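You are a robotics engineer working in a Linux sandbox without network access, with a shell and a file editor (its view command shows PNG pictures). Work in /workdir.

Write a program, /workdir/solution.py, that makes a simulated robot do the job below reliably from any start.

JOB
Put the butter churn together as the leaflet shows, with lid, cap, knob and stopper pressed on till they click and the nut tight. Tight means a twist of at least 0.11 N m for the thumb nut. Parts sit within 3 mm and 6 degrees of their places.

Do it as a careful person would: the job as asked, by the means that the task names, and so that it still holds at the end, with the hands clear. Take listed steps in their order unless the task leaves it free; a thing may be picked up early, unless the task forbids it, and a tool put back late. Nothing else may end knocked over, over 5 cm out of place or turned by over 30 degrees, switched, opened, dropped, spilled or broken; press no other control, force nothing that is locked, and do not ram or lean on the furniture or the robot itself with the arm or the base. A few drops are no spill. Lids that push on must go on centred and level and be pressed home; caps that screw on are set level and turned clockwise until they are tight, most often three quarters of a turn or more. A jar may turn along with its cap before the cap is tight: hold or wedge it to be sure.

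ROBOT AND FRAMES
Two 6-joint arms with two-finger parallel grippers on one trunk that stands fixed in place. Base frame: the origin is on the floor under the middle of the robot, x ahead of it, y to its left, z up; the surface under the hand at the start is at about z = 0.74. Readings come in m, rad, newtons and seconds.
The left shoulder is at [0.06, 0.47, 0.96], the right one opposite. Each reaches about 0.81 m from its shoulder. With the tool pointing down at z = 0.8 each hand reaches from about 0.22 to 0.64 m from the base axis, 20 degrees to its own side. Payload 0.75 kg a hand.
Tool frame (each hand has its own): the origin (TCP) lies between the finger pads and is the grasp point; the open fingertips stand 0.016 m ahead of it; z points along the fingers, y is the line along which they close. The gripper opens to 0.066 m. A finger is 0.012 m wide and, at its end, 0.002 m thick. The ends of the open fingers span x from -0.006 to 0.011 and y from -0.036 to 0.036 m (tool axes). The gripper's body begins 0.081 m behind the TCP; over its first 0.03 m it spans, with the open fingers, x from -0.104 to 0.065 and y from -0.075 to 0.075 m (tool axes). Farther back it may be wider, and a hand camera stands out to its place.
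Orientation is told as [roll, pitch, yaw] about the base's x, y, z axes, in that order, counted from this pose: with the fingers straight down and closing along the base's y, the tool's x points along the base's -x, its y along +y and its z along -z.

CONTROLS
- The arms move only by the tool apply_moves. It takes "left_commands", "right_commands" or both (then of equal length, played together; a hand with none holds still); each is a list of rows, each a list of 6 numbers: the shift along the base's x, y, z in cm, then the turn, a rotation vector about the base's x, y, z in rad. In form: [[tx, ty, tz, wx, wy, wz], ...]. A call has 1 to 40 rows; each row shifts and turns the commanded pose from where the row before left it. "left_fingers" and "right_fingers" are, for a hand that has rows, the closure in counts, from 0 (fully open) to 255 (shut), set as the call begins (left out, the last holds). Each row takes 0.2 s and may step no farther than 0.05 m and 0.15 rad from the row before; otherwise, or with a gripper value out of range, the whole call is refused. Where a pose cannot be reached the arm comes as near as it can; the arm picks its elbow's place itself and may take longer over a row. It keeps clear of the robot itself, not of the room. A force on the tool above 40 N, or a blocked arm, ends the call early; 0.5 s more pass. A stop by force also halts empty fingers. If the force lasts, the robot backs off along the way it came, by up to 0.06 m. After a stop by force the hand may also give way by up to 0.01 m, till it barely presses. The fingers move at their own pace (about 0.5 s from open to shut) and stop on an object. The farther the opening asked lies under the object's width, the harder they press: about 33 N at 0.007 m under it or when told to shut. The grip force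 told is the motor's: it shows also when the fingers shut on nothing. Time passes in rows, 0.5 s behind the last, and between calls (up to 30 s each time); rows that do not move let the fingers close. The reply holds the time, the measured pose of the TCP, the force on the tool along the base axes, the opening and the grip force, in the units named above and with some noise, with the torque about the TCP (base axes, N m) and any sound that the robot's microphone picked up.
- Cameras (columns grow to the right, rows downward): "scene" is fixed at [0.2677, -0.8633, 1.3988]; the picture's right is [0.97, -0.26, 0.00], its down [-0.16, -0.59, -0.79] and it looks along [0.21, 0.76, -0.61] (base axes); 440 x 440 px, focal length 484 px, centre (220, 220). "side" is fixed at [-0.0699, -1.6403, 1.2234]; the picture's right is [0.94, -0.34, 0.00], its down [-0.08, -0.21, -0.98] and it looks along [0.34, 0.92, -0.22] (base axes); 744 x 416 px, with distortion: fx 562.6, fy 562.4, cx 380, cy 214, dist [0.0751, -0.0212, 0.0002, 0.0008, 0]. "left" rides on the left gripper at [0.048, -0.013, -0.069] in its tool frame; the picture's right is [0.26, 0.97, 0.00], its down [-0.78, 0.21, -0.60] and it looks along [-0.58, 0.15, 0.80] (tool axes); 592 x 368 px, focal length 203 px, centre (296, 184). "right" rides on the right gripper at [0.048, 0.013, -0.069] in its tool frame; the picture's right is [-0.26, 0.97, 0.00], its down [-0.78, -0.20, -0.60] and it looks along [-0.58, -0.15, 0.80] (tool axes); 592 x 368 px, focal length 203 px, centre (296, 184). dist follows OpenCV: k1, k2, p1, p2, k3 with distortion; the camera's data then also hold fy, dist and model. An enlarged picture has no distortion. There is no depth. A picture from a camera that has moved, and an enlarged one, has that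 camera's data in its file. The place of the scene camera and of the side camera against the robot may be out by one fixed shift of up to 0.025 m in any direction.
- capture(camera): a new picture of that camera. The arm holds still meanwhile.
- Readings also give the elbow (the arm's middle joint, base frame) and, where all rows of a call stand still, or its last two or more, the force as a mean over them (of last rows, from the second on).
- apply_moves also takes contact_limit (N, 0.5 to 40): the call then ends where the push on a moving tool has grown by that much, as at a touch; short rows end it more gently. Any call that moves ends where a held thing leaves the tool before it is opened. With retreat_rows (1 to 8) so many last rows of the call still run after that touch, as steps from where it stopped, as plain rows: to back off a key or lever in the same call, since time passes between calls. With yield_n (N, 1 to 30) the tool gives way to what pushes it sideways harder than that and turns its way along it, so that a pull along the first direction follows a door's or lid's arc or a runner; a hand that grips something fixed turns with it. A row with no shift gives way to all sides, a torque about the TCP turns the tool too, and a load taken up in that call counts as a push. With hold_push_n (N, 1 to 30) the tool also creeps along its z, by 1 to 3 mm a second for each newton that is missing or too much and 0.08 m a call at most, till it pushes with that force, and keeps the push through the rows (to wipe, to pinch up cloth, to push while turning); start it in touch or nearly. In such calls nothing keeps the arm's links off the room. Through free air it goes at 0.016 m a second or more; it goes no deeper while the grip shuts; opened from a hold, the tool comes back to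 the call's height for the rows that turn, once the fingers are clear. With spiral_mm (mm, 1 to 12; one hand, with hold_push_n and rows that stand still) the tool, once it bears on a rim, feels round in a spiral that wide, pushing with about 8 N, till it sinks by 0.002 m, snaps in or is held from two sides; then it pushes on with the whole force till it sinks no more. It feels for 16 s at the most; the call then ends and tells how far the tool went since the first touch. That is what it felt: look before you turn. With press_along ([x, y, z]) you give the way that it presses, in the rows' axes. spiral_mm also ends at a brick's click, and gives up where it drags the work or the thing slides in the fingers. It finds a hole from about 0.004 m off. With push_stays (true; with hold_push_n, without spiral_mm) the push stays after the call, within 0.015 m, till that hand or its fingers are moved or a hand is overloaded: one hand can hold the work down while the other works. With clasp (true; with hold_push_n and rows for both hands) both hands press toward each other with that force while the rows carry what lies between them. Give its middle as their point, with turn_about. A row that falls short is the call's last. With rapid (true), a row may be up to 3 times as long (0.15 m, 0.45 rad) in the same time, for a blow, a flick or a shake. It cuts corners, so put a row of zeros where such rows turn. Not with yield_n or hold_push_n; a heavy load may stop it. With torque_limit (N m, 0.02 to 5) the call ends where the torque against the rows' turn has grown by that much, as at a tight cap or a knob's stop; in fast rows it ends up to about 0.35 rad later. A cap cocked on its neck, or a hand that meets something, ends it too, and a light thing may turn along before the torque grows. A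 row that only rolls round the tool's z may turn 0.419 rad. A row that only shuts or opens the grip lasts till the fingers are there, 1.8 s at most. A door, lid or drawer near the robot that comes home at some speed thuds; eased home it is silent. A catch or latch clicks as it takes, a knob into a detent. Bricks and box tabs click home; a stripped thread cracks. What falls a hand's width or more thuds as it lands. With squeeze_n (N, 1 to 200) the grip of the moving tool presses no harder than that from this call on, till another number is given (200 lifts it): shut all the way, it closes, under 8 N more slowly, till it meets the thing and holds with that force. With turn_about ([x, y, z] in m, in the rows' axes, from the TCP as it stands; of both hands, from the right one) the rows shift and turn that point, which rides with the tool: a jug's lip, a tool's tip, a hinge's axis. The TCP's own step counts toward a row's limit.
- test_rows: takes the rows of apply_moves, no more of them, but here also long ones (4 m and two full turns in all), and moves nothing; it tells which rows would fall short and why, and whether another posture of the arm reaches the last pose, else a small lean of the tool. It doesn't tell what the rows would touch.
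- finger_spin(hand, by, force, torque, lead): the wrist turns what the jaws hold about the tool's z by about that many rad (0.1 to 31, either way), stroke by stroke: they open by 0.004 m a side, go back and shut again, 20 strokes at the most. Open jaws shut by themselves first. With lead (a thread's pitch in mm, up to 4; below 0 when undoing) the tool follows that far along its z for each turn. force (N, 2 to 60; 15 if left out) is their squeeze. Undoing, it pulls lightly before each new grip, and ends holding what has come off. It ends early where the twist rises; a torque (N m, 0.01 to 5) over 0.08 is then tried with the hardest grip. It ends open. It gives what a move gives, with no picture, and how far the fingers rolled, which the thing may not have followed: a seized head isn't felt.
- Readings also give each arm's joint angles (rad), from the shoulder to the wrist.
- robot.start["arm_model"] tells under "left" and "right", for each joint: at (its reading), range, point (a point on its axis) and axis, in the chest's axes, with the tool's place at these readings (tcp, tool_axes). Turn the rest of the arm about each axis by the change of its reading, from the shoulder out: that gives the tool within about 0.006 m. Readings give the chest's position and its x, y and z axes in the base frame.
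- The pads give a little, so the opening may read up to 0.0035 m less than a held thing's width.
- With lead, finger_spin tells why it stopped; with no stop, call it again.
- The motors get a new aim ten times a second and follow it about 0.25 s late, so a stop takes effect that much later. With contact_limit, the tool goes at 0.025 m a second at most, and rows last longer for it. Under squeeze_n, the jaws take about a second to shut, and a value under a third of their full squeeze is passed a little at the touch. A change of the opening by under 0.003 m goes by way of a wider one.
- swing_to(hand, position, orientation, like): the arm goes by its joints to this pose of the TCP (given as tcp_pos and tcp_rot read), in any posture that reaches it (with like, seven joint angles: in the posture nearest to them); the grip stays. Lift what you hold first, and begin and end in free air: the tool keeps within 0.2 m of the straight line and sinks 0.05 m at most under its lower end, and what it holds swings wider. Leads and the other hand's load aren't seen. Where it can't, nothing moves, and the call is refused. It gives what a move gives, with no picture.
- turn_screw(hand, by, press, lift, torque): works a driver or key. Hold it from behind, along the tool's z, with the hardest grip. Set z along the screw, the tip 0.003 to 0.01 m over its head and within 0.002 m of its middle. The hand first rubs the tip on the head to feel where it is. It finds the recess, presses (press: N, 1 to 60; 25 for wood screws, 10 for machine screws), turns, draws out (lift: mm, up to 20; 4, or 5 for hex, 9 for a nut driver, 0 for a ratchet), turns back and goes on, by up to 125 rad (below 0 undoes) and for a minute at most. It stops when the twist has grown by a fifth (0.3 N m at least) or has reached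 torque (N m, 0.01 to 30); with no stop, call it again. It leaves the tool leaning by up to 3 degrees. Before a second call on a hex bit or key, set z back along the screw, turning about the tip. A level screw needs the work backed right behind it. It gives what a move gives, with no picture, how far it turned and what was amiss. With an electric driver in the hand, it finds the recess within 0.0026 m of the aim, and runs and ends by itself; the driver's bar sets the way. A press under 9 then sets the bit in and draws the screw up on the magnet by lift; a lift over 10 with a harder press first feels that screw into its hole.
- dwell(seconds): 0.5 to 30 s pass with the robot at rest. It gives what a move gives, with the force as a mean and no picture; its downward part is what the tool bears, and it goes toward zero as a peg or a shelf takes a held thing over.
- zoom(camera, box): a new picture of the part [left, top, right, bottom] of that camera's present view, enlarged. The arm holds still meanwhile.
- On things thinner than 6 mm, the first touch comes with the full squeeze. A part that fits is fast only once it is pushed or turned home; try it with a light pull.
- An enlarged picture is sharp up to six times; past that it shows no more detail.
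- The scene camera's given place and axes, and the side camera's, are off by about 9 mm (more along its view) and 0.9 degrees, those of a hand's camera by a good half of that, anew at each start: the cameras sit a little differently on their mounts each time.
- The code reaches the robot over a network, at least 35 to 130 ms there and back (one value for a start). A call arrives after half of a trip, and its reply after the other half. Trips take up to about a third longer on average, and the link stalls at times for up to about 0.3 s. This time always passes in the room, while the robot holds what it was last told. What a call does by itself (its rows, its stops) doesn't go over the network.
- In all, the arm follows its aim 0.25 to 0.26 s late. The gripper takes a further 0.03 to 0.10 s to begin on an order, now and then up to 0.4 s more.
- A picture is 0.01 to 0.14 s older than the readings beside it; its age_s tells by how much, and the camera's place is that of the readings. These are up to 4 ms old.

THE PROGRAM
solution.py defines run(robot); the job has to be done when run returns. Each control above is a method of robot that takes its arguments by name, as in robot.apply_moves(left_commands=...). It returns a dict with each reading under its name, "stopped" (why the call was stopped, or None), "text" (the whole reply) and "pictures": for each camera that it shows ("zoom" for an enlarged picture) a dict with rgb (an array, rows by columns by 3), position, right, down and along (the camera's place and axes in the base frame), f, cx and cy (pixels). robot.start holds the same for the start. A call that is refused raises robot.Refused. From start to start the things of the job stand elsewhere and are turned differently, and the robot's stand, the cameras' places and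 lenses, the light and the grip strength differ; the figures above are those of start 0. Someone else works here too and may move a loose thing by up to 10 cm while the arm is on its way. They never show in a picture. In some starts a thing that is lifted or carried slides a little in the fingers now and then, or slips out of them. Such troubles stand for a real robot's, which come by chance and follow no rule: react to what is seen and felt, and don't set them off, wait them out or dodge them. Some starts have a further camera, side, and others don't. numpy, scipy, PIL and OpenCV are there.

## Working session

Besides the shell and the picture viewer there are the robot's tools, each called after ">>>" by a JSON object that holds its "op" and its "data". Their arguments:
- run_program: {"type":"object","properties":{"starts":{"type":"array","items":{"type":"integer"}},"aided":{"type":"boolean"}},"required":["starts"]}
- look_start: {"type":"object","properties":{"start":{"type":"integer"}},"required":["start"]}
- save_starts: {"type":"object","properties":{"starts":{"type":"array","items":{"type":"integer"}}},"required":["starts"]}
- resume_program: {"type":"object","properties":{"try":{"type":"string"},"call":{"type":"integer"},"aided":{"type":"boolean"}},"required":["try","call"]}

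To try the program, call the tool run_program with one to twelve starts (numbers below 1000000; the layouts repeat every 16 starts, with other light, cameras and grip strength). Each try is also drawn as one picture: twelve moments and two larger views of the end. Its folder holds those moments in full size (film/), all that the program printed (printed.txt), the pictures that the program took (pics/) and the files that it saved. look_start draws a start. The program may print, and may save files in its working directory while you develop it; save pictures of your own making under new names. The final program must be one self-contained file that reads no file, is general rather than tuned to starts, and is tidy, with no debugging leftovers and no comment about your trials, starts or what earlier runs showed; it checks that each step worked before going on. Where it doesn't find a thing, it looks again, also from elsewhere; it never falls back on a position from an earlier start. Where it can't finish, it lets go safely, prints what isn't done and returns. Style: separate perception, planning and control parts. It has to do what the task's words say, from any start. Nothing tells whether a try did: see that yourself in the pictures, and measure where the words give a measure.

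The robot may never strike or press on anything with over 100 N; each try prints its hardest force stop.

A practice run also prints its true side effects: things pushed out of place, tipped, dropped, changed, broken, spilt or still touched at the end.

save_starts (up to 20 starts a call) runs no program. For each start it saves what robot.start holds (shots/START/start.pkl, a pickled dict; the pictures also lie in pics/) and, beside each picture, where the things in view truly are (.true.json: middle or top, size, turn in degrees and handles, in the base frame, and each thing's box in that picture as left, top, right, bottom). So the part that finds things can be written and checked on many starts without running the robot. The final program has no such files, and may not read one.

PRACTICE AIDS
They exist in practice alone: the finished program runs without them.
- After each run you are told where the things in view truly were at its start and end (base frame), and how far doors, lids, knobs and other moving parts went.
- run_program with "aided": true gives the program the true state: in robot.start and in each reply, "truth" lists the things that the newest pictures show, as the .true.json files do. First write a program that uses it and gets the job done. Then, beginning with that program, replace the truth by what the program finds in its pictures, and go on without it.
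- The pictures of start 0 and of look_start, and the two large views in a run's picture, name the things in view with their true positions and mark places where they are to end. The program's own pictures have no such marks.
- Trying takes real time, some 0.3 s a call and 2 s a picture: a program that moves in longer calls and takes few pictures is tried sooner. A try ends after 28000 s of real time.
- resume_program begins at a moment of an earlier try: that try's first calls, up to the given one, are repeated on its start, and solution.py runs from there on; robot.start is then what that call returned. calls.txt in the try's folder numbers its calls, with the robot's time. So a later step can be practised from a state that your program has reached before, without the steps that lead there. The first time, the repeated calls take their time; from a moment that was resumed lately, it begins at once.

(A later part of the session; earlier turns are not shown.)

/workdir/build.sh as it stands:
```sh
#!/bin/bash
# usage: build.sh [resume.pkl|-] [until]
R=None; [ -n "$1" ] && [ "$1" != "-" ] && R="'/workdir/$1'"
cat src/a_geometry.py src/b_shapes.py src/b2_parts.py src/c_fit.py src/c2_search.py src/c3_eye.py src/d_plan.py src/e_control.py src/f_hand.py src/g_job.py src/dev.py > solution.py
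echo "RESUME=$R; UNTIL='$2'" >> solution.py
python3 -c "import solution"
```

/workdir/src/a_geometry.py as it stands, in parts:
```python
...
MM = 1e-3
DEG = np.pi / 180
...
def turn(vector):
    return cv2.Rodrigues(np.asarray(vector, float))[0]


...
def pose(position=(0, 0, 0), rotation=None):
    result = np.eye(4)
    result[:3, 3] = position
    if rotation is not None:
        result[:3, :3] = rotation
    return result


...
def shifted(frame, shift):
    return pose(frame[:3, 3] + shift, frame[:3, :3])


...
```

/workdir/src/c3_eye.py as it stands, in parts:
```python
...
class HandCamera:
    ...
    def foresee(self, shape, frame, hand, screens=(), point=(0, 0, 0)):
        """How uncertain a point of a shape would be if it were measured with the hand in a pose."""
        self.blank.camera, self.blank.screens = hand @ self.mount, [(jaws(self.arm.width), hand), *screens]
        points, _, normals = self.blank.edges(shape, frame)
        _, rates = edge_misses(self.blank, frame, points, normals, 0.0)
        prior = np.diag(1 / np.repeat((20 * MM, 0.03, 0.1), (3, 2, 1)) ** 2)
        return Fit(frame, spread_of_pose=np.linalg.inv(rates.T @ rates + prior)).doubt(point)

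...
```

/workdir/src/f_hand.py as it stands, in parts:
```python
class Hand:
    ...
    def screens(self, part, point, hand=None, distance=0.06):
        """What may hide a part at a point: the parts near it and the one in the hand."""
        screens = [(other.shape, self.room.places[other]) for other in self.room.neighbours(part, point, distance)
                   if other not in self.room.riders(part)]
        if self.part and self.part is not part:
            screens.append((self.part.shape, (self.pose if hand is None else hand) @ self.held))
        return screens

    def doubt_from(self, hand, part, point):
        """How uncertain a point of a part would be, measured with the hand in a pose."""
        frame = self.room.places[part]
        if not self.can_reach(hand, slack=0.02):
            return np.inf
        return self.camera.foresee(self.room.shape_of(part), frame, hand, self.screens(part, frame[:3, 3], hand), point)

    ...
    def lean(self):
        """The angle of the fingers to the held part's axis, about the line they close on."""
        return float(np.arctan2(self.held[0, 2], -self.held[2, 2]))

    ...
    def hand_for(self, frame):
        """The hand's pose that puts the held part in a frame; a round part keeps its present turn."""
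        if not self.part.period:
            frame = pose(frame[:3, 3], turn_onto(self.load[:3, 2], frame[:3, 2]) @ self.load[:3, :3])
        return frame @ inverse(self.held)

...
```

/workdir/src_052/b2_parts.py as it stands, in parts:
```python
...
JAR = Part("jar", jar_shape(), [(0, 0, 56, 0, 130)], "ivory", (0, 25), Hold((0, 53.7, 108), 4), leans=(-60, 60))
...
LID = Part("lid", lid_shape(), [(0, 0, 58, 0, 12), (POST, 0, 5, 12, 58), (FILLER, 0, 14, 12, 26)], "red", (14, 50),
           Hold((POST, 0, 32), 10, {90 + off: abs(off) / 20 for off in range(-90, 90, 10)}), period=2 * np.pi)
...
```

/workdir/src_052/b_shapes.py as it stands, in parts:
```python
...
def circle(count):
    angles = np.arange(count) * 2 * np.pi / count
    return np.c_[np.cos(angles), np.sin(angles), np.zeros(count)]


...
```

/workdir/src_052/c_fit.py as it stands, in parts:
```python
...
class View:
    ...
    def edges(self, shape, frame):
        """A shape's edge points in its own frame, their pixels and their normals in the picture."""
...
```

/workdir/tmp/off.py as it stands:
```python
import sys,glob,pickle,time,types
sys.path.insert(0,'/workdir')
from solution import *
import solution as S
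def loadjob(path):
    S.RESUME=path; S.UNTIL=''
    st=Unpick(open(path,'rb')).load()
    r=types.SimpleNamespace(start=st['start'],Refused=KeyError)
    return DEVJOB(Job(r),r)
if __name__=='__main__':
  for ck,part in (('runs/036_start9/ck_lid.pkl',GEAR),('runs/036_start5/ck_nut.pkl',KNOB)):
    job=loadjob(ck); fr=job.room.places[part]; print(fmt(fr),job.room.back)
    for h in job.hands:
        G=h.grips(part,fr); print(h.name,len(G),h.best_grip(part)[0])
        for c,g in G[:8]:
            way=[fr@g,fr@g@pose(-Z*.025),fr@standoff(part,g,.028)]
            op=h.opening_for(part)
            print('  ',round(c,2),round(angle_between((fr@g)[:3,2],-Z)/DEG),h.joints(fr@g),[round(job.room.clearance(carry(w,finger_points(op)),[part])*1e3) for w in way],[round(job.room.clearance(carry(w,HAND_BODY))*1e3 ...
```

View /workdir/runs/052_start103/film.png

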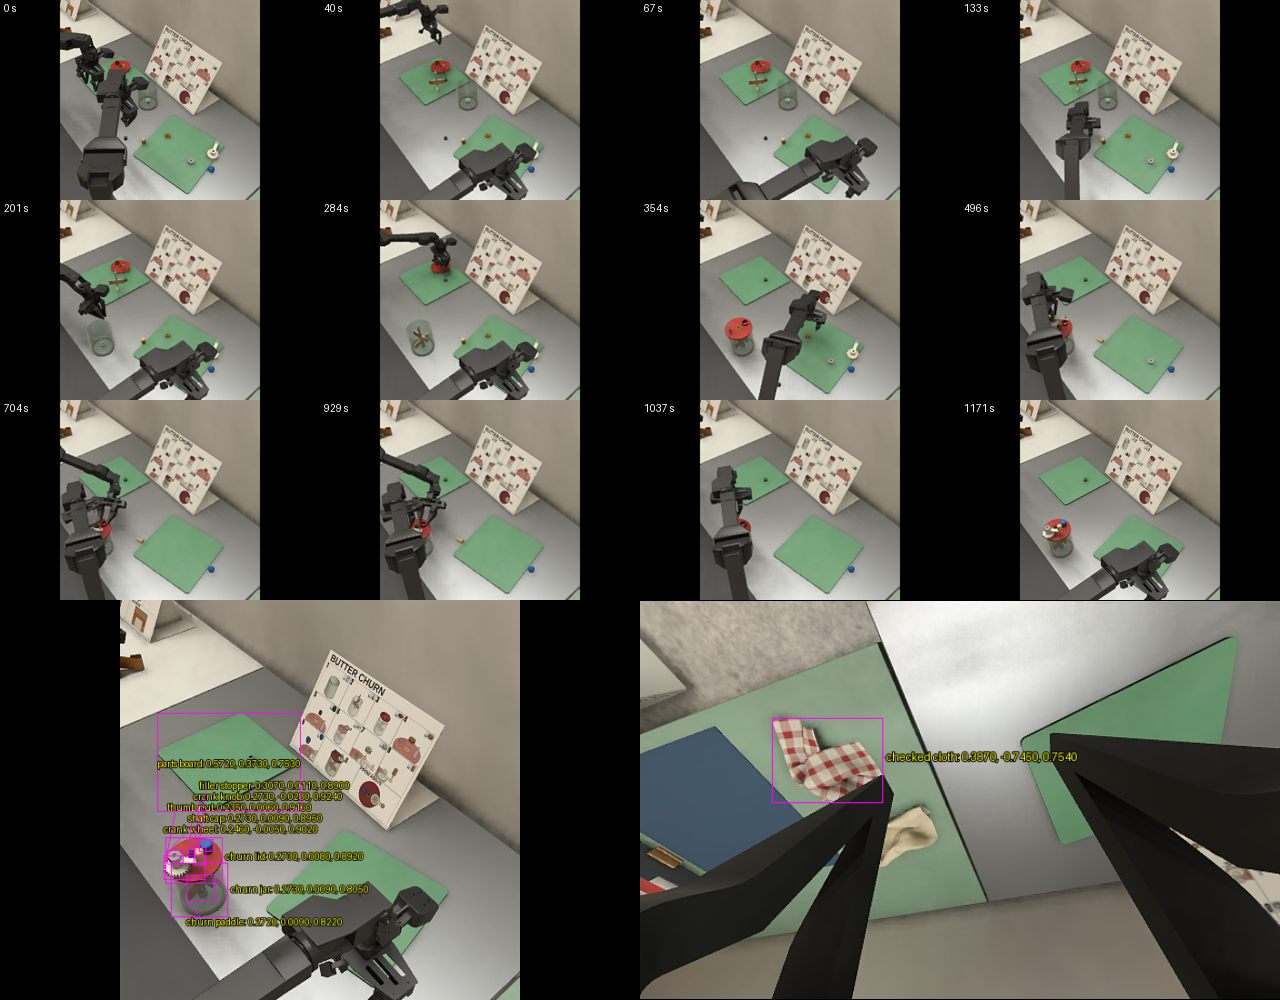

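```bash
cd /workdir; awk '/===== lid/,/===== gear/' runs/051_start53/log.txt | grep -v '  lean\|truth [gwcsnbk]\|truth leaf' | cut -c1-170 | head -120
```

```text
[118 183s] ===== lid
[122 191s] sight lid 0.73 0.98 n613 [518.2 370.8 748.2] tilt 0.2 yaw -103.5 v27
[125 194s] sight lid 0.73 0.90 n611 [519.  370.3 747.2] tilt 0.1 yaw -103.4 v28
[127 198s] sight lid 0.69 0.87 n591 [518.4 370.5 747.5] tilt 0.1 yaw -103.4 v29
[127 198s]   miss [-1.04 -0.83 -2.46] 0.2
[129 200s] sight lid 0.68 0.88 n589 [518.5 370.2 747.4] tilt 0.1 yaw -103.3 v30
[129 200s]   miss [-0.68 -1.11 -0.62] 0.4
[131 204s]   gripped 0.0094 20.9 [ 3.8 39.3 48.4] tilt 179.6 yaw -90.2 [-0.31  0.62  1.57  0.06  0.92 -0.06]
[133 206s]   load 0.68 0.84 [ 2.7 37.8 47.6] tilt 179.2 yaw -90.0 0.0094 v31
[135 212s]   load 0.71 0.80 [ 2.8 37.7 47.7] tilt 179.2 yaw -90.0 0.0094 v32
[136 212s] sight jar 0.79 0.93 n489 [268.1  -2.4 738.7] tilt 0.2 yaw 13.7 v33
[137 212s]   INSPECT paddle 0.70 0.97 n323 [ 0.3 -0.   0.4] tilt 0.4 yaw -12.3 v34
[137 212s]    truth paddle [0.271, 0.001, 0.822] 4.0 tilt 0 [0.748, 0.896]
[139 216s] sight jar 0.83 0.50 n272 [269.1  -5.3 738.3] tilt 0.1 yaw 13.8 v35
[139 216s] seen [[[268.63  -2.35 868.49]
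  [268.15  -2.88 894.86]]

 [[269.22  -5.14 868.27]
  [268.73  -5.67 894.64]]] [269.8   -7.93 868.05] [269.3   -8.46 894.41]
[140 219s]   miss [ 0.38  0.62 -5.98] 0.1
[141 221s]   miss [-0.73 -1.08  1.61] 0.2
[142 221s]   load 0.71 0.81 [ 2.7 37.7 47.9] tilt 179.1 yaw -90.0 0.0094 v36
[143 223s]   miss [ -2.15   0.58 -11.44] 0.1
[144 226s]   miss [-1.6  -0.01 -0.25] 0.2
[145 228s]   miss [-1.15  0.51 -0.13] 0.3
[146 228s]   load 0.71 0.80 [ 2.8 37.6 47.9] tilt 179.0 yaw -90.0 0.0094 v37
[147 230s]   lower 8.0 [ 1.28 -1.12  7.24] [ 0.6 -4.6  6.7]
[148 232s]   lower 8.0 [-0.02 -1.87  4.95] [-0.2 -6.  11.9]
[149 234s]   lower 6.9 [-0.01 -2.96  4.83] [-4.   6.2  6.6]
[150 234s]   load 0.66 0.83 [ 4.4 40.1 44.8] tilt 176.9 yaw -91.5 0.0099 v38
[150 234s]   REL lid [ 1.9   0.34 -1.19] [271.7  -7.6 866.9] tilt 4.4 yaw -178.3
[150 234s]    truth lid [0.272, 0.001, 0.895] -176.0 tilt 5 [0.862, 0.928]
[150 234s]    truth jar [0.271, 0.001, 0.805] 105.0 tilt 0 [0.74, 0.87]
[150 234s]    truth paddle [0.273, 0.001, 0.822] 4.0 tilt 1 [0.747, 0.897]
[150 234s] SETBACK the lid does not go into the jar 
[150 234s]    truth jar [0.271, 0.001, 0.805] 105.0 tilt 0 [0.74, 0.87]
[150 234s]    truth paddle [0.273, 0.001, 0.822] 4.0 tilt 1 [0.747, 0.897]
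[150 234s]    truth lid [0.272, 0.001, 0.895] -176.0 tilt 5 [0.862, 0.928]
[155 243s]   load 0.68 0.86 [ 4.6 37.6 47.4] tilt 179.2 yaw -92.2 0.0095 v39
[156 243s] sight jar 0.66 0.50 n157 [271.3 -12.9 737.5] tilt 0.2 yaw 13.8 v40
[157 243s]   INSPECT paddle 0.67 0.82 n173 [0.2 0.  0.2] tilt 0.3 yaw -11.4 v41
[157 243s]    truth paddle [0.271, 0.001, 0.822] 4.0 tilt 0 [0.748, 0.896]
[159 247s] sight jar 0.54 0.50 n152 [286.   -2.9 730.4] tilt 6.1 yaw 13.9 v42
[159 247s] seen [[[271.45 -11.67 867.86]
  [272.37 -11.71 894.1 ]]

 [[265.17 -12.1  851.78]
  [265.63 -12.3  878.02]]] [258.9  -12.53 835.69] [258.89 -12.89 861.95]
[160 250s]   miss [ -3.28  -0.35 -16.22] 0.9
[161 252s]   miss [-3.36  0.02 -7.9 ] 1.3
[162 254s]   miss [-1.21  0.02 -3.74] 0.4
[163 256s]   miss [-0.41 -0.46 -2.25] 0.3
[164 256s]   load 0.66 0.75 [ 9.6 42.7 38.2] tilt 166.2 yaw -89.7 0.0108 v43
[164 256s]   miss [ 1.15 -0.39 -4.43] 14.5
[165 259s]   miss [-3.97  0.39 -6.51] 1.0
[166 261s]   miss [-1.71  0.14 -2.18] 0.6
[167 261s]   load 0.63 0.80 [14.5 45.8 28.4] tilt 155.1 yaw -89.5 0.0141 v44
[167 261s]   miss [ 0.97  0.47 -4.6 ] 11.5
[168 264s]   miss [-5.54 -3.81 -3.69] 1.5
[169 266s]   miss [-5.32 -3.07 -4.08] 1.1
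[170 268s]   miss [3.56 5.41 3.03] 0.5
[171 270s]   miss [5.76 3.66 3.83] 1.5
[172 273s]   miss [4.12 3.74 3.36] 1.0
[172 273s] SETBACK the left hand does not come to its place 
[172 273s]    truth jar [0.272, 0.005, 0.806] 109.0 tilt 1 [0.739, 0.873]
[172 273s]    truth paddle [0.276, 0.014, 0.823] 10.0 tilt 9 [0.742, 0.905]
[172 273s]    truth lid [0.267, 0.006, 0.908] -173.0 tilt 57 [0.839, 0.977]
[177 284s]   load 0.64 0.89 [22.3 38.1 22.9] tilt 140.2 yaw -81.5 0.0059 v45
[179 291s]   lower 4.0 [-3.28  0.76 18.03] [-7.   4.5  3.8]
[180 293s]   lower 4.0 [-2.8   0.84 13.44] [-7.2  4.6  5.2]
[181 295s]   lower 4.0 [-2.83 -0.02  9.52] [-6.7  3.7  7.4]
[182 296s]   lower 4.0 [-2.72 -0.01  9.06] [-10.5   6.3  14.5]
[184 299s]   opened [-2.5  1.5 -1.1] [278.6 283.2 766.9] 0.0201
[189 309s] sight lid 0.83 0.98 n663 [290.2 219.5 741.8] tilt 4.9 yaw 101.6 v47
[192 314s] sight lid 0.72 0.85 n568 [303.1 236.8 739.4] tilt 0.9 yaw 102.3 v48
[194 317s] sight lid 0.67 0.83 n546 [302.  236.7 739.4] tilt 0.2 yaw 102.1 v49
[194 317s]   miss [-0.32 -0.15 -1.61] 0.8
[196 320s] sight lid 0.67 0.81 n543 [301.7 236.6 739. ] tilt 0.1 yaw 101.8 v50
[196 320s]   miss [ 0.34 -0.86 -0.24] 0.9
[198 323s]   gripped 0.0092 21.6 [  2.3 -37.4  47.9] tilt 179.1 yaw 90.0 [-0.71  0.26  2.29  0.04  0.58 -0.87]
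[200 325s]   load 0.62 0.73 [  1.8 -38.   47.5] tilt 178.9 yaw 90.0 0.0092 v51
[203 336s]   load 0.69 0.84 [  1.7 -38.   47.7] tilt 179.0 yaw 90.0 0.0092 v52
[204 336s] sight jar 0.61 0.41 n330 [274.6   1.4 736.9] tilt 0.6 yaw 13.7 v53
[205 336s]   INSPECT paddle 0.63 0.96 n288 [ 0.8 -0.6  1.2] tilt 0.5 yaw -7.2 v54
[205 336s]    truth paddle [0.274, 0.004, 0.822] 8.0 tilt 0 [0.748, 0.896]
[207 339s] sight jar 0.86 0.50 n114 [273.7  -0.8 738.5] tilt 0.2 yaw 13.9 v55
[207 339s] seen [[[272.71   0.43 867.4 ]
  [272.48   0.57 894.57]]

 [[273.2   -0.99 868.54]
  [273.    -0.84 895.71]]] [273.7   -2.41 869.68] [273.52  -2.26 896.84]
[208 342s]   miss [ 0.17  0.1  -4.33] 0.6
[209 344s]   miss [0.54 1.39 2.56] 0.5
[210 346s]   miss [0.24 0.61 1.06] 0.3
[211 346s]   load 0.69 0.77 [  1.7 -37.8  47.7] tilt 179.0 yaw 90.0 0.0092 v56
[212 349s]   miss [  1.05  -0.65 -17.82] 0.5
[213 351s]   miss [ 2.32  0.42 -8.82] 1.0
[214 353s]   miss [ 1.76  0.23 -5.11] 0.7
[215 356s]   miss [-0.12 -0.3  -2.11] 0.4
[218 356s]   load 0.62 0.73 [  4.  -45.5  32.2] tilt 163.6 yaw 87.6 0.0123 v59
[218 356s]   miss [-0.23 -2.17 -6.19] 17.3
[219 361s]   miss [0.52 2.92 1.05] 0.7
[220 363s]   miss [0.46 2.92 1.37] 0.6
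[221 365s]   miss [0.44 2.81 1.25] 0.4
[222 368s]   miss [0.68 2.76 1.74] 0.5
[223 370s]   miss [1.06 1.44 1.03] 0.2
[224 370s]   load 0.63 0.80 [  5.1 -40.1  38.5] tilt 173.0 yaw 89.0 0.01 v60
[224 370s]   miss [ 0.53  1.75 -0.95] 11.4
[225 372s]   miss [-1.7  -7.65  2.9 ] 0.9
[226 375s]   miss [-0.64 -2.06  2.13] 0.4
[227 377s]   miss [-1.68 -1.91  4.75] 0.6
[228 379s]   miss [-1.07 -1.33  2.33] 0.5
[229 379s]   load 0.64 0.87 [  8.7 -37.9  41.1] tilt 173.6 yaw 93.4 0.0093 v61
[230 382s]   lower 8.0 [-2.05 -2.04  1.76] [  3.1 -11.5  11.4]
[231 383s]   lower 3.8 [-1.86 -2.22  2.34] [  3.2 -15.   -0.5]
[232 383s]   load 0.67 0.83 [  9.2 -37.8  40.7] tilt 173.9 yaw 94.6 0.0093 v62
[232 383s]   REL lid [-0.39 -2.32 -6.36] [273.3  -4.7 863.3] tilt 0.1 yaw 178.8
[232 383s]    truth lid [0.275, 0.003, 0.892] -180.0 tilt 0 [0.863, 0.921]
[232 383s]    truth jar [0.274, 0.003, 0.805] 111.0 tilt 0 [0.74, 0.87]
[232 383s]    truth paddle [0.274, 0.003, 0.822] 13.0 tilt 0 [0.748, 0.896]
```

```bash
cd /workdir; awk '/===== stopper/,/END/' runs/051_start61/log.txt | grep -v '  lean\|truth [gwcnbk]\|truth leaf' | cut -c1-170 | tail -32; awk '/===== nut/,/===== knob/' runs/051_start61/log.txt | grep -B12 -A6 'LOST\|left the tool' | grep -v 'truth [gwcsbkp]' | cut -c1-170 | head -40
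```

```text
[616 1037s]   INSPECT wheel 0.70 0.87 n403 [ 0.3 -0.4 -0.1] tilt 0.5 yaw 131.0 v208
[617 1037s]   load 0.78 0.76 [ 2.4 -0.2 27.3] tilt 179.6 yaw 42.6 0.0245 v209
[619 1047s] track lid 0.71 0.88 n310 [249.9 -13.9 862.9] tilt 0.1 yaw 173.0 v210
[619 1047s]   miss [ 1.19  0.21 -6.87] 0.3
[621 1049s] track lid 0.70 0.92 n295 [249.6 -13.9 863.1] tilt 0.3 yaw 173.2 v211
[621 1049s]   miss [ 0.99 -0.35 -0.66] 0.4
[623 1052s] track lid 0.75 0.92 n290 [249.9 -14.1 863.2] tilt 0.4 yaw 173.0 v212
[623 1052s]   miss [-0.84 -0.38 -1.32] 0.5
[624 1052s]   load 0.75 0.76 [ 2.4 -0.1 27.3] tilt 179.6 yaw 42.6 0.0245 v213
[625 1054s]   lower 8.0 [-0.81  0.12  6.09] [2.8 3.9 5.7]
[626 1056s]   > apply_moves None HEARD snap, pop
[626 1056s]   lower 8.0 [0.08 0.24 0.49] [ 3.9  8.2 14.6]
[627 1058s]   lower 2.5 [0.08 0.24 0.49] [-0.5 -0.6 11.5]
[628 1058s]   load 0.68 0.90 [ 2.5 -0.3 27.2] tilt 179.6 yaw 42.5 0.0245 v214
[629 1058s] track lid 0.80 0.98 n243 [250.2 -13.7 862.9] tilt 0.3 yaw 173.2 v215
[629 1058s]   REL stopper [0.1 0.1 0.9] tilt 0.3 yaw -0.4
[629 1058s]    truth stopper [0.285, -0.025, 0.889] -162.0 tilt 0 [0.878, 0.9]
[630 1060s]   press 6 [-3.  -5.1 11.2] [285.7 -16.3 906.6] 5.9
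[631 1062s]   press 9 [ 5.3 10.8 19.6] [285.6 -16.4 906.5] 5.8
[632 1064s]   press 12 [ 5.2  8.2 22.3] [285.6 -16.4 906.5] 5.8
[633 1067s]   press 15 [ 1.1 -0.8 19.9] [285.5 -16.4 906.5] 5.8
[634 1069s]   press 18 [ 3.2  3.7 22.8] [285.4 -16.7 905.5] 4.8
[636 1072s]   > apply_moves None HEARD snap
[636 1072s]   opened [ 1.7  4.5 -0.7] [284.6 -16.9 905.8] 0.0364
[638 1074s] track lid 0.68 0.95 n309 [250.  -14.5 863.2] tilt 0.4 yaw 173.1 v216
[639 1074s]   INSPECT stopper 0.61 0.99 n151 [0.3 0.2 0.7] tilt 1.1 yaw -0.4 v217
[639 1074s]    truth stopper [0.285, -0.025, 0.889] -162.0 tilt 0 [0.878, 0.9]
[640 1074s] track lid 0.66 0.93 n307 [250.  -14.5 863.1] tilt 0.3 yaw 173.1 v218
[641 1074s]   INSPECT stopper 0.62 0.99 n150 [0.  0.1 0.7] tilt 0.4 yaw -0.4 v219
[641 1074s]    truth stopper [0.285, -0.025, 0.889] -162.0 tilt 0 [0.878, 0.9]
[641 1074s] CHECKPOINT stopper call 641 cpu 90
[642 1080s] END ['jar', 'paddle', 'lid', 'gear', 'cap', 'wheel', 'nut', 'knob', 'stopper'] cpu 90
[420 630s] track nut 0.73 0.61 n187 [217.2  -5.2 915.9] tilt 0.5 yaw 179.2 v144
[420 630s]   miss [-1.19  0.36 -0.74] 0.2
[424 656s]   stroke False 2.836092251711314 0.07378869352392811 4.8 [1.5 7.  0.5]
[428 667s] track nut 0.76 0.53 n188 [215.2  -5.3 915.3] tilt 0.5 yaw 179.2 v145
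[428 667s]   miss [-0.9   3.18  0.6 ] 0.2
[430 669s] track nut 0.75 0.63 n187 [214.9  -5.3 915.1] tilt 0.5 yaw 179.2 v146
[430 669s]   miss [-2.39  1.65 -0.24] 0.1
[432 672s] track nut 0.76 0.58 n187 [215.1  -5.1 915.4] tilt 0.5 yaw 179.2 v147
[432 672s]   miss [-1.83  0.83  1.01] 0.3
[434 674s] track nut 0.75 0.58 n187 [215.   -5.2 915.6] tilt 0.5 yaw 179.2 v148
[434 674s]   miss [-0.06  0.28 -0.82] 0.2
[438 697s]   stroke False 2.837403936059735 0.03655689361718074 3.7 [ 0.8  3.1 -0.1]
[439 698s]   > apply_moves stopped in row 2 (left hand): the held thing left the tool; the commanded pose is now the measured one HEARD None
[443 706s] SETBACK stopped in row 2 (left hand): the held thing left the tool; the commanded pose is now the measured one 
[443 706s]    truth jar [0.259, -0.015, 0.805] -142.0 tilt 0 [0.74, 0.87]
[443 706s]    truth lid [0.259, -0.015, 0.891] 167.0 tilt 0 [0.862, 0.92]
```

```bash
cd /workdir; python3 - <<'E'
import re,glob,numpy as np
np.set_printoptions(precision=1,suppress=True,linewidth=200)
rows=[]
for f in sorted(glob.glob('runs/04[5-9]*/log.txt')+glob.glob('runs/05[01]*/log.txt')):
    t=open(f).read()
    for m in re.finditer(r'sight jar (\S+) \S+ n(\d+)[^\n]*\n(?:[^\n]*lean[^\n]*\n)?\[\d+ \d+s\] seen (\[\[\[.*?\]\]\]) (\[.*?\]) (\[.*?\])\n(.*?)(REL lid \[(.*?)\] \[.*?\] tilt (\S+)|SETBACK)',t,re.S):
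        s=np.array(re.findall(r'-?\d+\.?\d*',m[3]),float).reshape(2,2,3)
        if not m[8]: print(f[5:16],'setback',s[1,0]-s[0,0],m[1],m[2]); continue
        rel=np.array(m[8].split(),float); d=s[1,0]-s[0,0]
        tl=[float(x) for x in re.findall(r'load .*? tilt (\S+)',m[6])]
        rows.append(np.r_[rel,d,float(m[9]),float(m[1]),int(m[2]),max(tl)-min(tl)])
        if np.hypot(*rel[:2])>1.9 or max(tl)-min(tl)>1.5: print(f[5:16],'rel',rel,'drift',d,'tilt',m[9],'s',m[1],'n',m[2],'swing %.1f'%(max(tl)-min(tl)))
R=np.array(rows); print(len(R)); 
for k in (0,.5,1,1.5): e=R[:,:2]+(1-k)*R[:,3:5]; print('extrap',k,e.mean(0),e.std(0),np.percentile(np.hypot(*e.T),[50,90,100]))
print('z',R[:,2].mean(),R[:,2].std(),'drift',R[:,3:6].mean(0),R[:,3:6].std(0))
E
```

```text
045_start1/ rel [-0.5 -2.1 -5.4] drift [ 1.2 -0.5  0.6] tilt 0.8 s 0.80 n 172 swing 0.4
047_start2/ rel [-0.1 -1.3 -4.9] drift [ 0.6 -0.2  0.6] tilt 0.5 s 0.82 n 158 swing 5.3
047_start4/ rel [-0.6 -0.1 -3.5] drift [ 1.1  0.2 -1.3] tilt 1.0 s 0.68 n 200 swing 3.6
048_start45 rel [ 1.3 -1.6 -4.7] drift [1.1 0.3 0.4] tilt 0.8 s 0.88 n 161 swing 0.5
049_start22 rel [ 2.1 -0.3 -4.4] drift [-1.1  2.6 -0.9] tilt 1.3 s 0.82 n 179 swing 1.1
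049_start23 setback [ 0.5 -1.7  0.5] 0.74 352
049_start23 rel [ 0.5 -2.1 -1.1] drift [ 0.4 -2.   0.2] tilt 4.4 s 0.78 n 362 swing 2.5
049_start45 rel [ 1.5 -1.8 -4.5] drift [0.8 0.4 0.2] tilt 1.2 s 0.88 n 164 swing 0.5
050_start51 rel [ 1.5  1.6 -3.6] drift [-0.4 -0.4 -1.4] tilt 1.1 s 0.70 n 181 swing 0.2
050_start54 rel [ 1.8 -0.6 -5.8] drift [-0.2  2.3 -0.2] tilt 1.3 s 0.85 n 145 swing 1.0
051_start53 rel [ 1.9  0.3 -1.2] drift [ 0.6 -2.8 -0.2] tilt 4.4 s 0.83 n 272 swing 2.2
051_start53 setback [ -6.3  -0.4 -16.1] 0.54 152
051_start53 rel [-0.4 -2.3 -6.4] drift [ 0.5 -1.4  1.1] tilt 0.1 s 0.86 n 114 swing 15.4
72
extrap 0 [ 0.6 -0.8] [1.  2.3] [2.2 4.1 6.6]
extrap 0.5 [ 0.4 -0.6] [0.9 1.4] [1.6 2.9 3.8]
extrap 1 [ 0.3 -0.4] [0.9 0.9] [1.2 1.9 2.4]
extrap 1.5 [ 0.1 -0.2] [1.  1.1] [1.3 2.3 3.1]
z -4.9551388888888885 1.3359817374994685 drift [ 0.3 -0.4  0.1] [0.6 1.9 1.6]
```

```bash
cd /workdir; awk '/===== lid/,/===== gear/' runs/049_start23/log.txt | grep -v '  lean\|truth [gwcsnbk]\|truth leaf' | cut -c1-150 | sed -n '12,75p'; python3 tools.py tmp/o.png 3 1 runs/051_start53/v036.jpg runs/051_start53/v037.jpg runs/051_start53/v038.jpg runs/051_start53/v042.jpg runs/051_start53/v056.jpg runs/051_start53/v059.jpg
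```

```text
[184 304s]   gripped 0.0093 22.9 [ 8.5 38.9 49.7] tilt 170.0 yaw -90.0 [-0.18  0.94  0.96  0.11  1.05 -0.12]
[186 305s]   load 0.67 0.90 [ 6.  37.8 47.3] tilt 170.7 yaw -90.0 0.0093 v48
[188 313s]   load 0.70 0.92 [ 6.1 37.7 47.3] tilt 170.7 yaw -90.0 0.0093 v49
[189 313s] sight jar 0.58 0.48 n463 [279.7   3.1 735.7] tilt 0.3 yaw -31.4 v50
[190 313s]   INSPECT paddle 0.70 0.96 n296 [-0.1  0.2  0.5] tilt 0.5 yaw 90.7 v51
[190 313s]    truth paddle [0.282, 0.012, 0.822] -120.0 tilt 0 [0.748, 0.896]
[192 316s] sight jar 0.74 0.97 n352 [280.8   0.9 736.1] tilt 0.1 yaw -31.5 v52
[192 316s] seen [[[280.42   2.48 865.57]
  [279.98   1.58 892.11]]

 [[280.91   0.75 866.1 ]
  [280.46  -0.15 892.65]]] [281.4   -0.99 866.64] [280.94  -1.87 893.18]
[193 319s]   miss [-0.49  0.49 -5.71] 0.4
[194 321s]   miss [ 0.49 -0.42  1.82] 0.4
[195 321s]   load 0.69 0.91 [ 6.1 37.7 47.4] tilt 170.6 yaw -90.1 0.0093 v53
[196 324s]   miss [ -4.39   2.23 -15.53] 0.8
[197 326s]   miss [-1.94  2.37 -7.52] 1.2
[198 328s]   miss [-2.78  1.08 -6.79] 0.9
[199 330s]   miss [-2.59  1.99 -4.78] 1.0
[200 332s]   miss [ 4.79 -1.05  9.05] 1.5
[201 335s]   miss [ 3.01 -1.5   5.9 ] 1.0
[201 335s] SETBACK the left hand does not come to its place 
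[201 335s]    truth jar [0.282, 0.012, 0.805] 84.0 tilt 0 [0.74, 0.87]
[201 335s]    truth paddle [0.282, 0.012, 0.822] -121.0 tilt 1 [0.747, 0.897]
[201 335s]    truth lid [0.281, 0.009, 0.9] 175.0 tilt 5 [0.866, 0.934]
[206 343s]   load 0.69 0.92 [ 3.4 37.5 43. ] tilt 166.8 yaw -83.0 0.0096 v54
[207 343s] sight jar 0.73 0.83 n411 [280.8   3.  735.5] tilt 0.0 yaw -31.5 v55
[208 343s]   INSPECT paddle 0.62 0.98 n325 [-0.   0.7  1. ] tilt 0.3 yaw 89.4 v56
[208 343s]    truth paddle [0.282, 0.013, 0.822] -121.0 tilt 0 [0.748, 0.896]
[210 347s] sight jar 0.78 0.75 n362 [281.    1.4 735.8] tilt 0.1 yaw -31.5 v57
[210 347s] seen [[[280.81   3.06 865.5 ]
  [280.64   3.12 892.53]]

 [[281.19   1.07 865.75]
  [281.02   1.13 892.78]]] [281.56  -0.91 866.  ] [281.4   -0.86 893.03]
[211 350s]   miss [-1.19  0.28 -5.84] 0.6
[212 352s]   miss [0.3  0.05 0.79] 0.4
[213 352s]   load 0.69 0.92 [ 3.4 37.5 43. ] tilt 166.8 yaw -83.0 0.0096 v58
[214 355s]   miss [ -1.03   0.82 -11.24] 0.2
[215 357s]   miss [ 1.51 -0.06  0.06] 0.4
[216 359s]   miss [ 0.8   0.41 -0.38] 0.2
[217 359s]   load 0.67 0.90 [ 3.4 37.5 43.1] tilt 166.7 yaw -83.0 0.0096 v59
[218 362s]   lower 8.0 [ 1.02 -0.19  9.03] [-0.3 -0.8  6.4]
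[219 364s]   lower 8.0 [-0.35 -0.73  5.58] [-1.  -0.9 10.4]
[220 366s]   lower 7.6 [-0.58 -1.33  4.75] [-0.4 -2.  12.7]
[221 366s]   load 0.68 0.90 [ 2.9 39.2 40.7] tilt 169.2 yaw -84.3 0.0097 v60
[221 366s]   REL lid [ 0.5  -2.1  -1.11] [282.1  -3.  864.9] tilt 4.4 yaw -177.9
[221 366s]    truth lid [0.283, 0.011, 0.895] -177.0 tilt 4 [0.86, 0.93]
[221 366s]    truth jar [0.282, 0.012, 0.805] 84.0 tilt 0 [0.74, 0.87]
[221 366s]    truth paddle [0.283, 0.011, 0.822] -120.0 tilt 1 [0.747, 0.897]
[221 366s] SETBACK the lid does not go into the jar 
[221 366s]    truth jar [0.282, 0.012, 0.805] 84.0 tilt 0 [0.74, 0.87]
[221 366s]    truth paddle [0.283, 0.011, 0.822] -120.0 tilt 1 [0.747, 0.897]
[221 366s]    truth lid [0.283, 0.011, 0.895] -177.0 tilt 4 [0.86, 0.93]
[226 375s]   load 0.68 0.92 [ 2.6 37.6 42.7] tilt 170.4 yaw -84.7 0.0095 v61
[227 375s] sight jar 0.69 0.81 n391 [280.5   2.6 735. ] tilt 0.1 yaw -31.5 v62
[228 375s]   INSPECT paddle 0.61 0.98 n303 [0.  0.6 0.6] tilt 0.6 yaw 90.2 v63
[228 375s]    truth paddle [0.282, 0.011, 0.822] -120.0 tilt 0 [0.748, 0.896]
[230 378s] sight jar 0.73 0.79 n314 [280.9   1.  735.1] tilt 0.0 yaw -31.5 v64
[230 378s] seen [[[280.31   2.89 865.08]
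  [280.48   1.82 891.7 ]]

 [[281.02   0.92 865.12]
  [281.2   -0.16 891.74]]] [281.73  -1.05 865.16] [281.91  -2.14 891.78]
```

View /workdir/tmp/o.png

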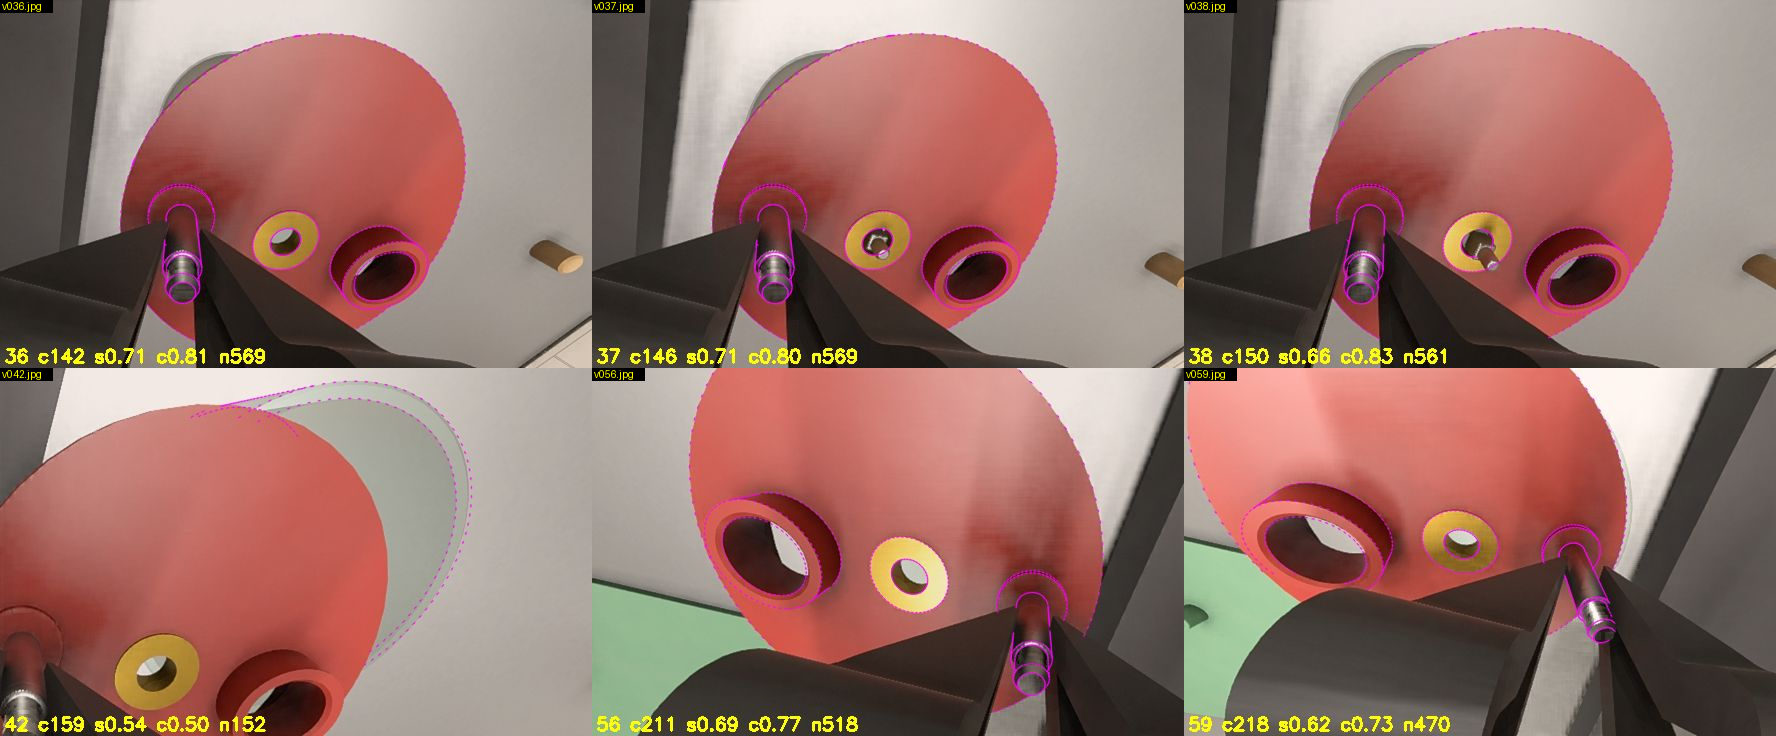

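```bash
cd /workdir; ./build.sh; cat > tmp/t1.py <<'E'
from off import *
job=loadjob('/workdir/runs/051_start53/ck_paddle.pkl'); h=job.hands[0]; room=job.room
h.part=LID; room.places.pop(LID); h.arm.width=.0094
for pos,tilt,yaw in (((2.8,37.7,47.7),0.8,-90),((4.6,37.6,47.4),0.8,-92.2)):
    h.held=pose(np.array(pos)*MM,turn(Z*yaw*DEG)@turn(X*np.pi))
    over=h.hand_for(pose(room.places[JAR][:3,3]+Z*.172,turn(Z*np.pi)))
    for way in circle(12):
        print(way[:2],[round(h.doubt_from(shifted(over,way*o),JAR,Z*JAR.height)*1e3,2) for o in (.11,.055)],[len((h.camera.foresee(JAR.shape,room.places[JAR],shifted(over,way*o),h.screens(JAR,room.places[JAR][:3,3],shifted(over,way*o))),h.camera.blank.edges(JAR.shape,room.places[JAR]))[1][0]) for o in (.11,.055)])
    print()
E
cd tmp; python3 t1.py
```

```text
[1. 0.] [0.17, 0.38] [442, 268]
[0.87 0.5 ] [0.51, 0.98] [365, 205]
[0.5  0.87] [0.48, 1.11] [165, 115]
[0. 1.] [15.03, 15.19] [43, 29]
[-0.5   0.87] [19.13, 20.38] [6, 0]
[-0.87  0.5 ] [8.5, 20.38] [68, 0]
[-1.  0.] [1.23, 7.63] [148, 30]
[-0.87 -0.5 ] [0.39, 0.78] [155, 138]
[-0.5  -0.87] [inf, 0.74] [167, 103]
[-0. -1.] [inf, inf] [98, 136]
[ 0.5  -0.87] [inf, inf] [128, 166]
[ 0.87 -0.5 ] [inf, 0.32] [276, 217]

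[1. 0.] [0.17, 0.4] [452, 256]
[0.87 0.5 ] [0.54, 1.06] [357, 196]
[0.5  0.87] [0.56, 1.24] [148, 108]
[0. 1.] [14.14, 14.89] [45, 30]
[-0.5   0.87] [18.01, 20.38] [12, 0]
[-0.87  0.5 ] [7.88, 20.38] [74, 0]
[-1.  0.] [1.15, 6.65] [149, 36]
[-0.87 -0.5 ] [0.39, 0.79] [132, 114]
[-0.5  -0.87] [inf, 0.84] [135, 85]
[-0. -1.] [inf, inf] [86, 123]
[ 0.5  -0.87] [inf, inf] [125, 153]
[ 0.87 -0.5 ] [inf, 0.34] [280, 209]
```

```bash
cd /workdir; ls; wc -l src/*.py; cat build.sh build_final.sh; diff -rq src src_052; cmp solution.py final_052.py
```

```text
an5.py
build.sh
build_final.sh
calib.py
calib_shapes.py
dv.py
exp1.py
exp2.py
exp3.py
exp4.py
exp5.py
exp6.py
exp7.py
exp8.py
final_052.py
job1.py
job2.py
job3.py
job4.py
job5.py
job6.py
job7.py
ld.py
meas.py
pics
runs
shots
solution.py
src
src_036
src_037
src_040
src_045
src_047
src_048
src_049
src_050
src_051
src_052
src_old
start0
tmp
tools.py
   197 src/a_geometry.py
   164 src/b2_parts.py
   189 src/b_shapes.py
    77 src/base0.py
   169 src/c2_search.py
   231 src/c3_eye.py
   162 src/c_fit.py
   221 src/d_plan.py
    73 src/dev.py
   201 src/e_control.py
   496 src/f_hand.py
   638 src/g_job.py
  2818 total
#!/bin/bash
# usage: build.sh [resume.pkl|-] [until]
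R=None; [ -n "$1" ] && [ "$1" != "-" ] && R="'/workdir/$1'"
cat src/a_geometry.py src/b_shapes.py src/b2_parts.py src/c_fit.py src/c2_search.py src/c3_eye.py src/d_plan.py src/e_control.py src/f_hand.py src/g_job.py src/dev.py > solution.py
echo "RESUME=$R; UNTIL='$2'" >> solution.py
python3 -c "import solution"
#!/bin/bash
cat src/a_geometry.py src/b_shapes.py src/b2_parts.py src/c_fit.py src/c2_search.py src/c3_eye.py src/d_plan.py src/e_control.py src/f_hand.py src/g_job.py | grep -v '#dev$' > solution.py
python3 -c "import solution"
solution.py final_052.py differ: byte 51750, line 1042
```

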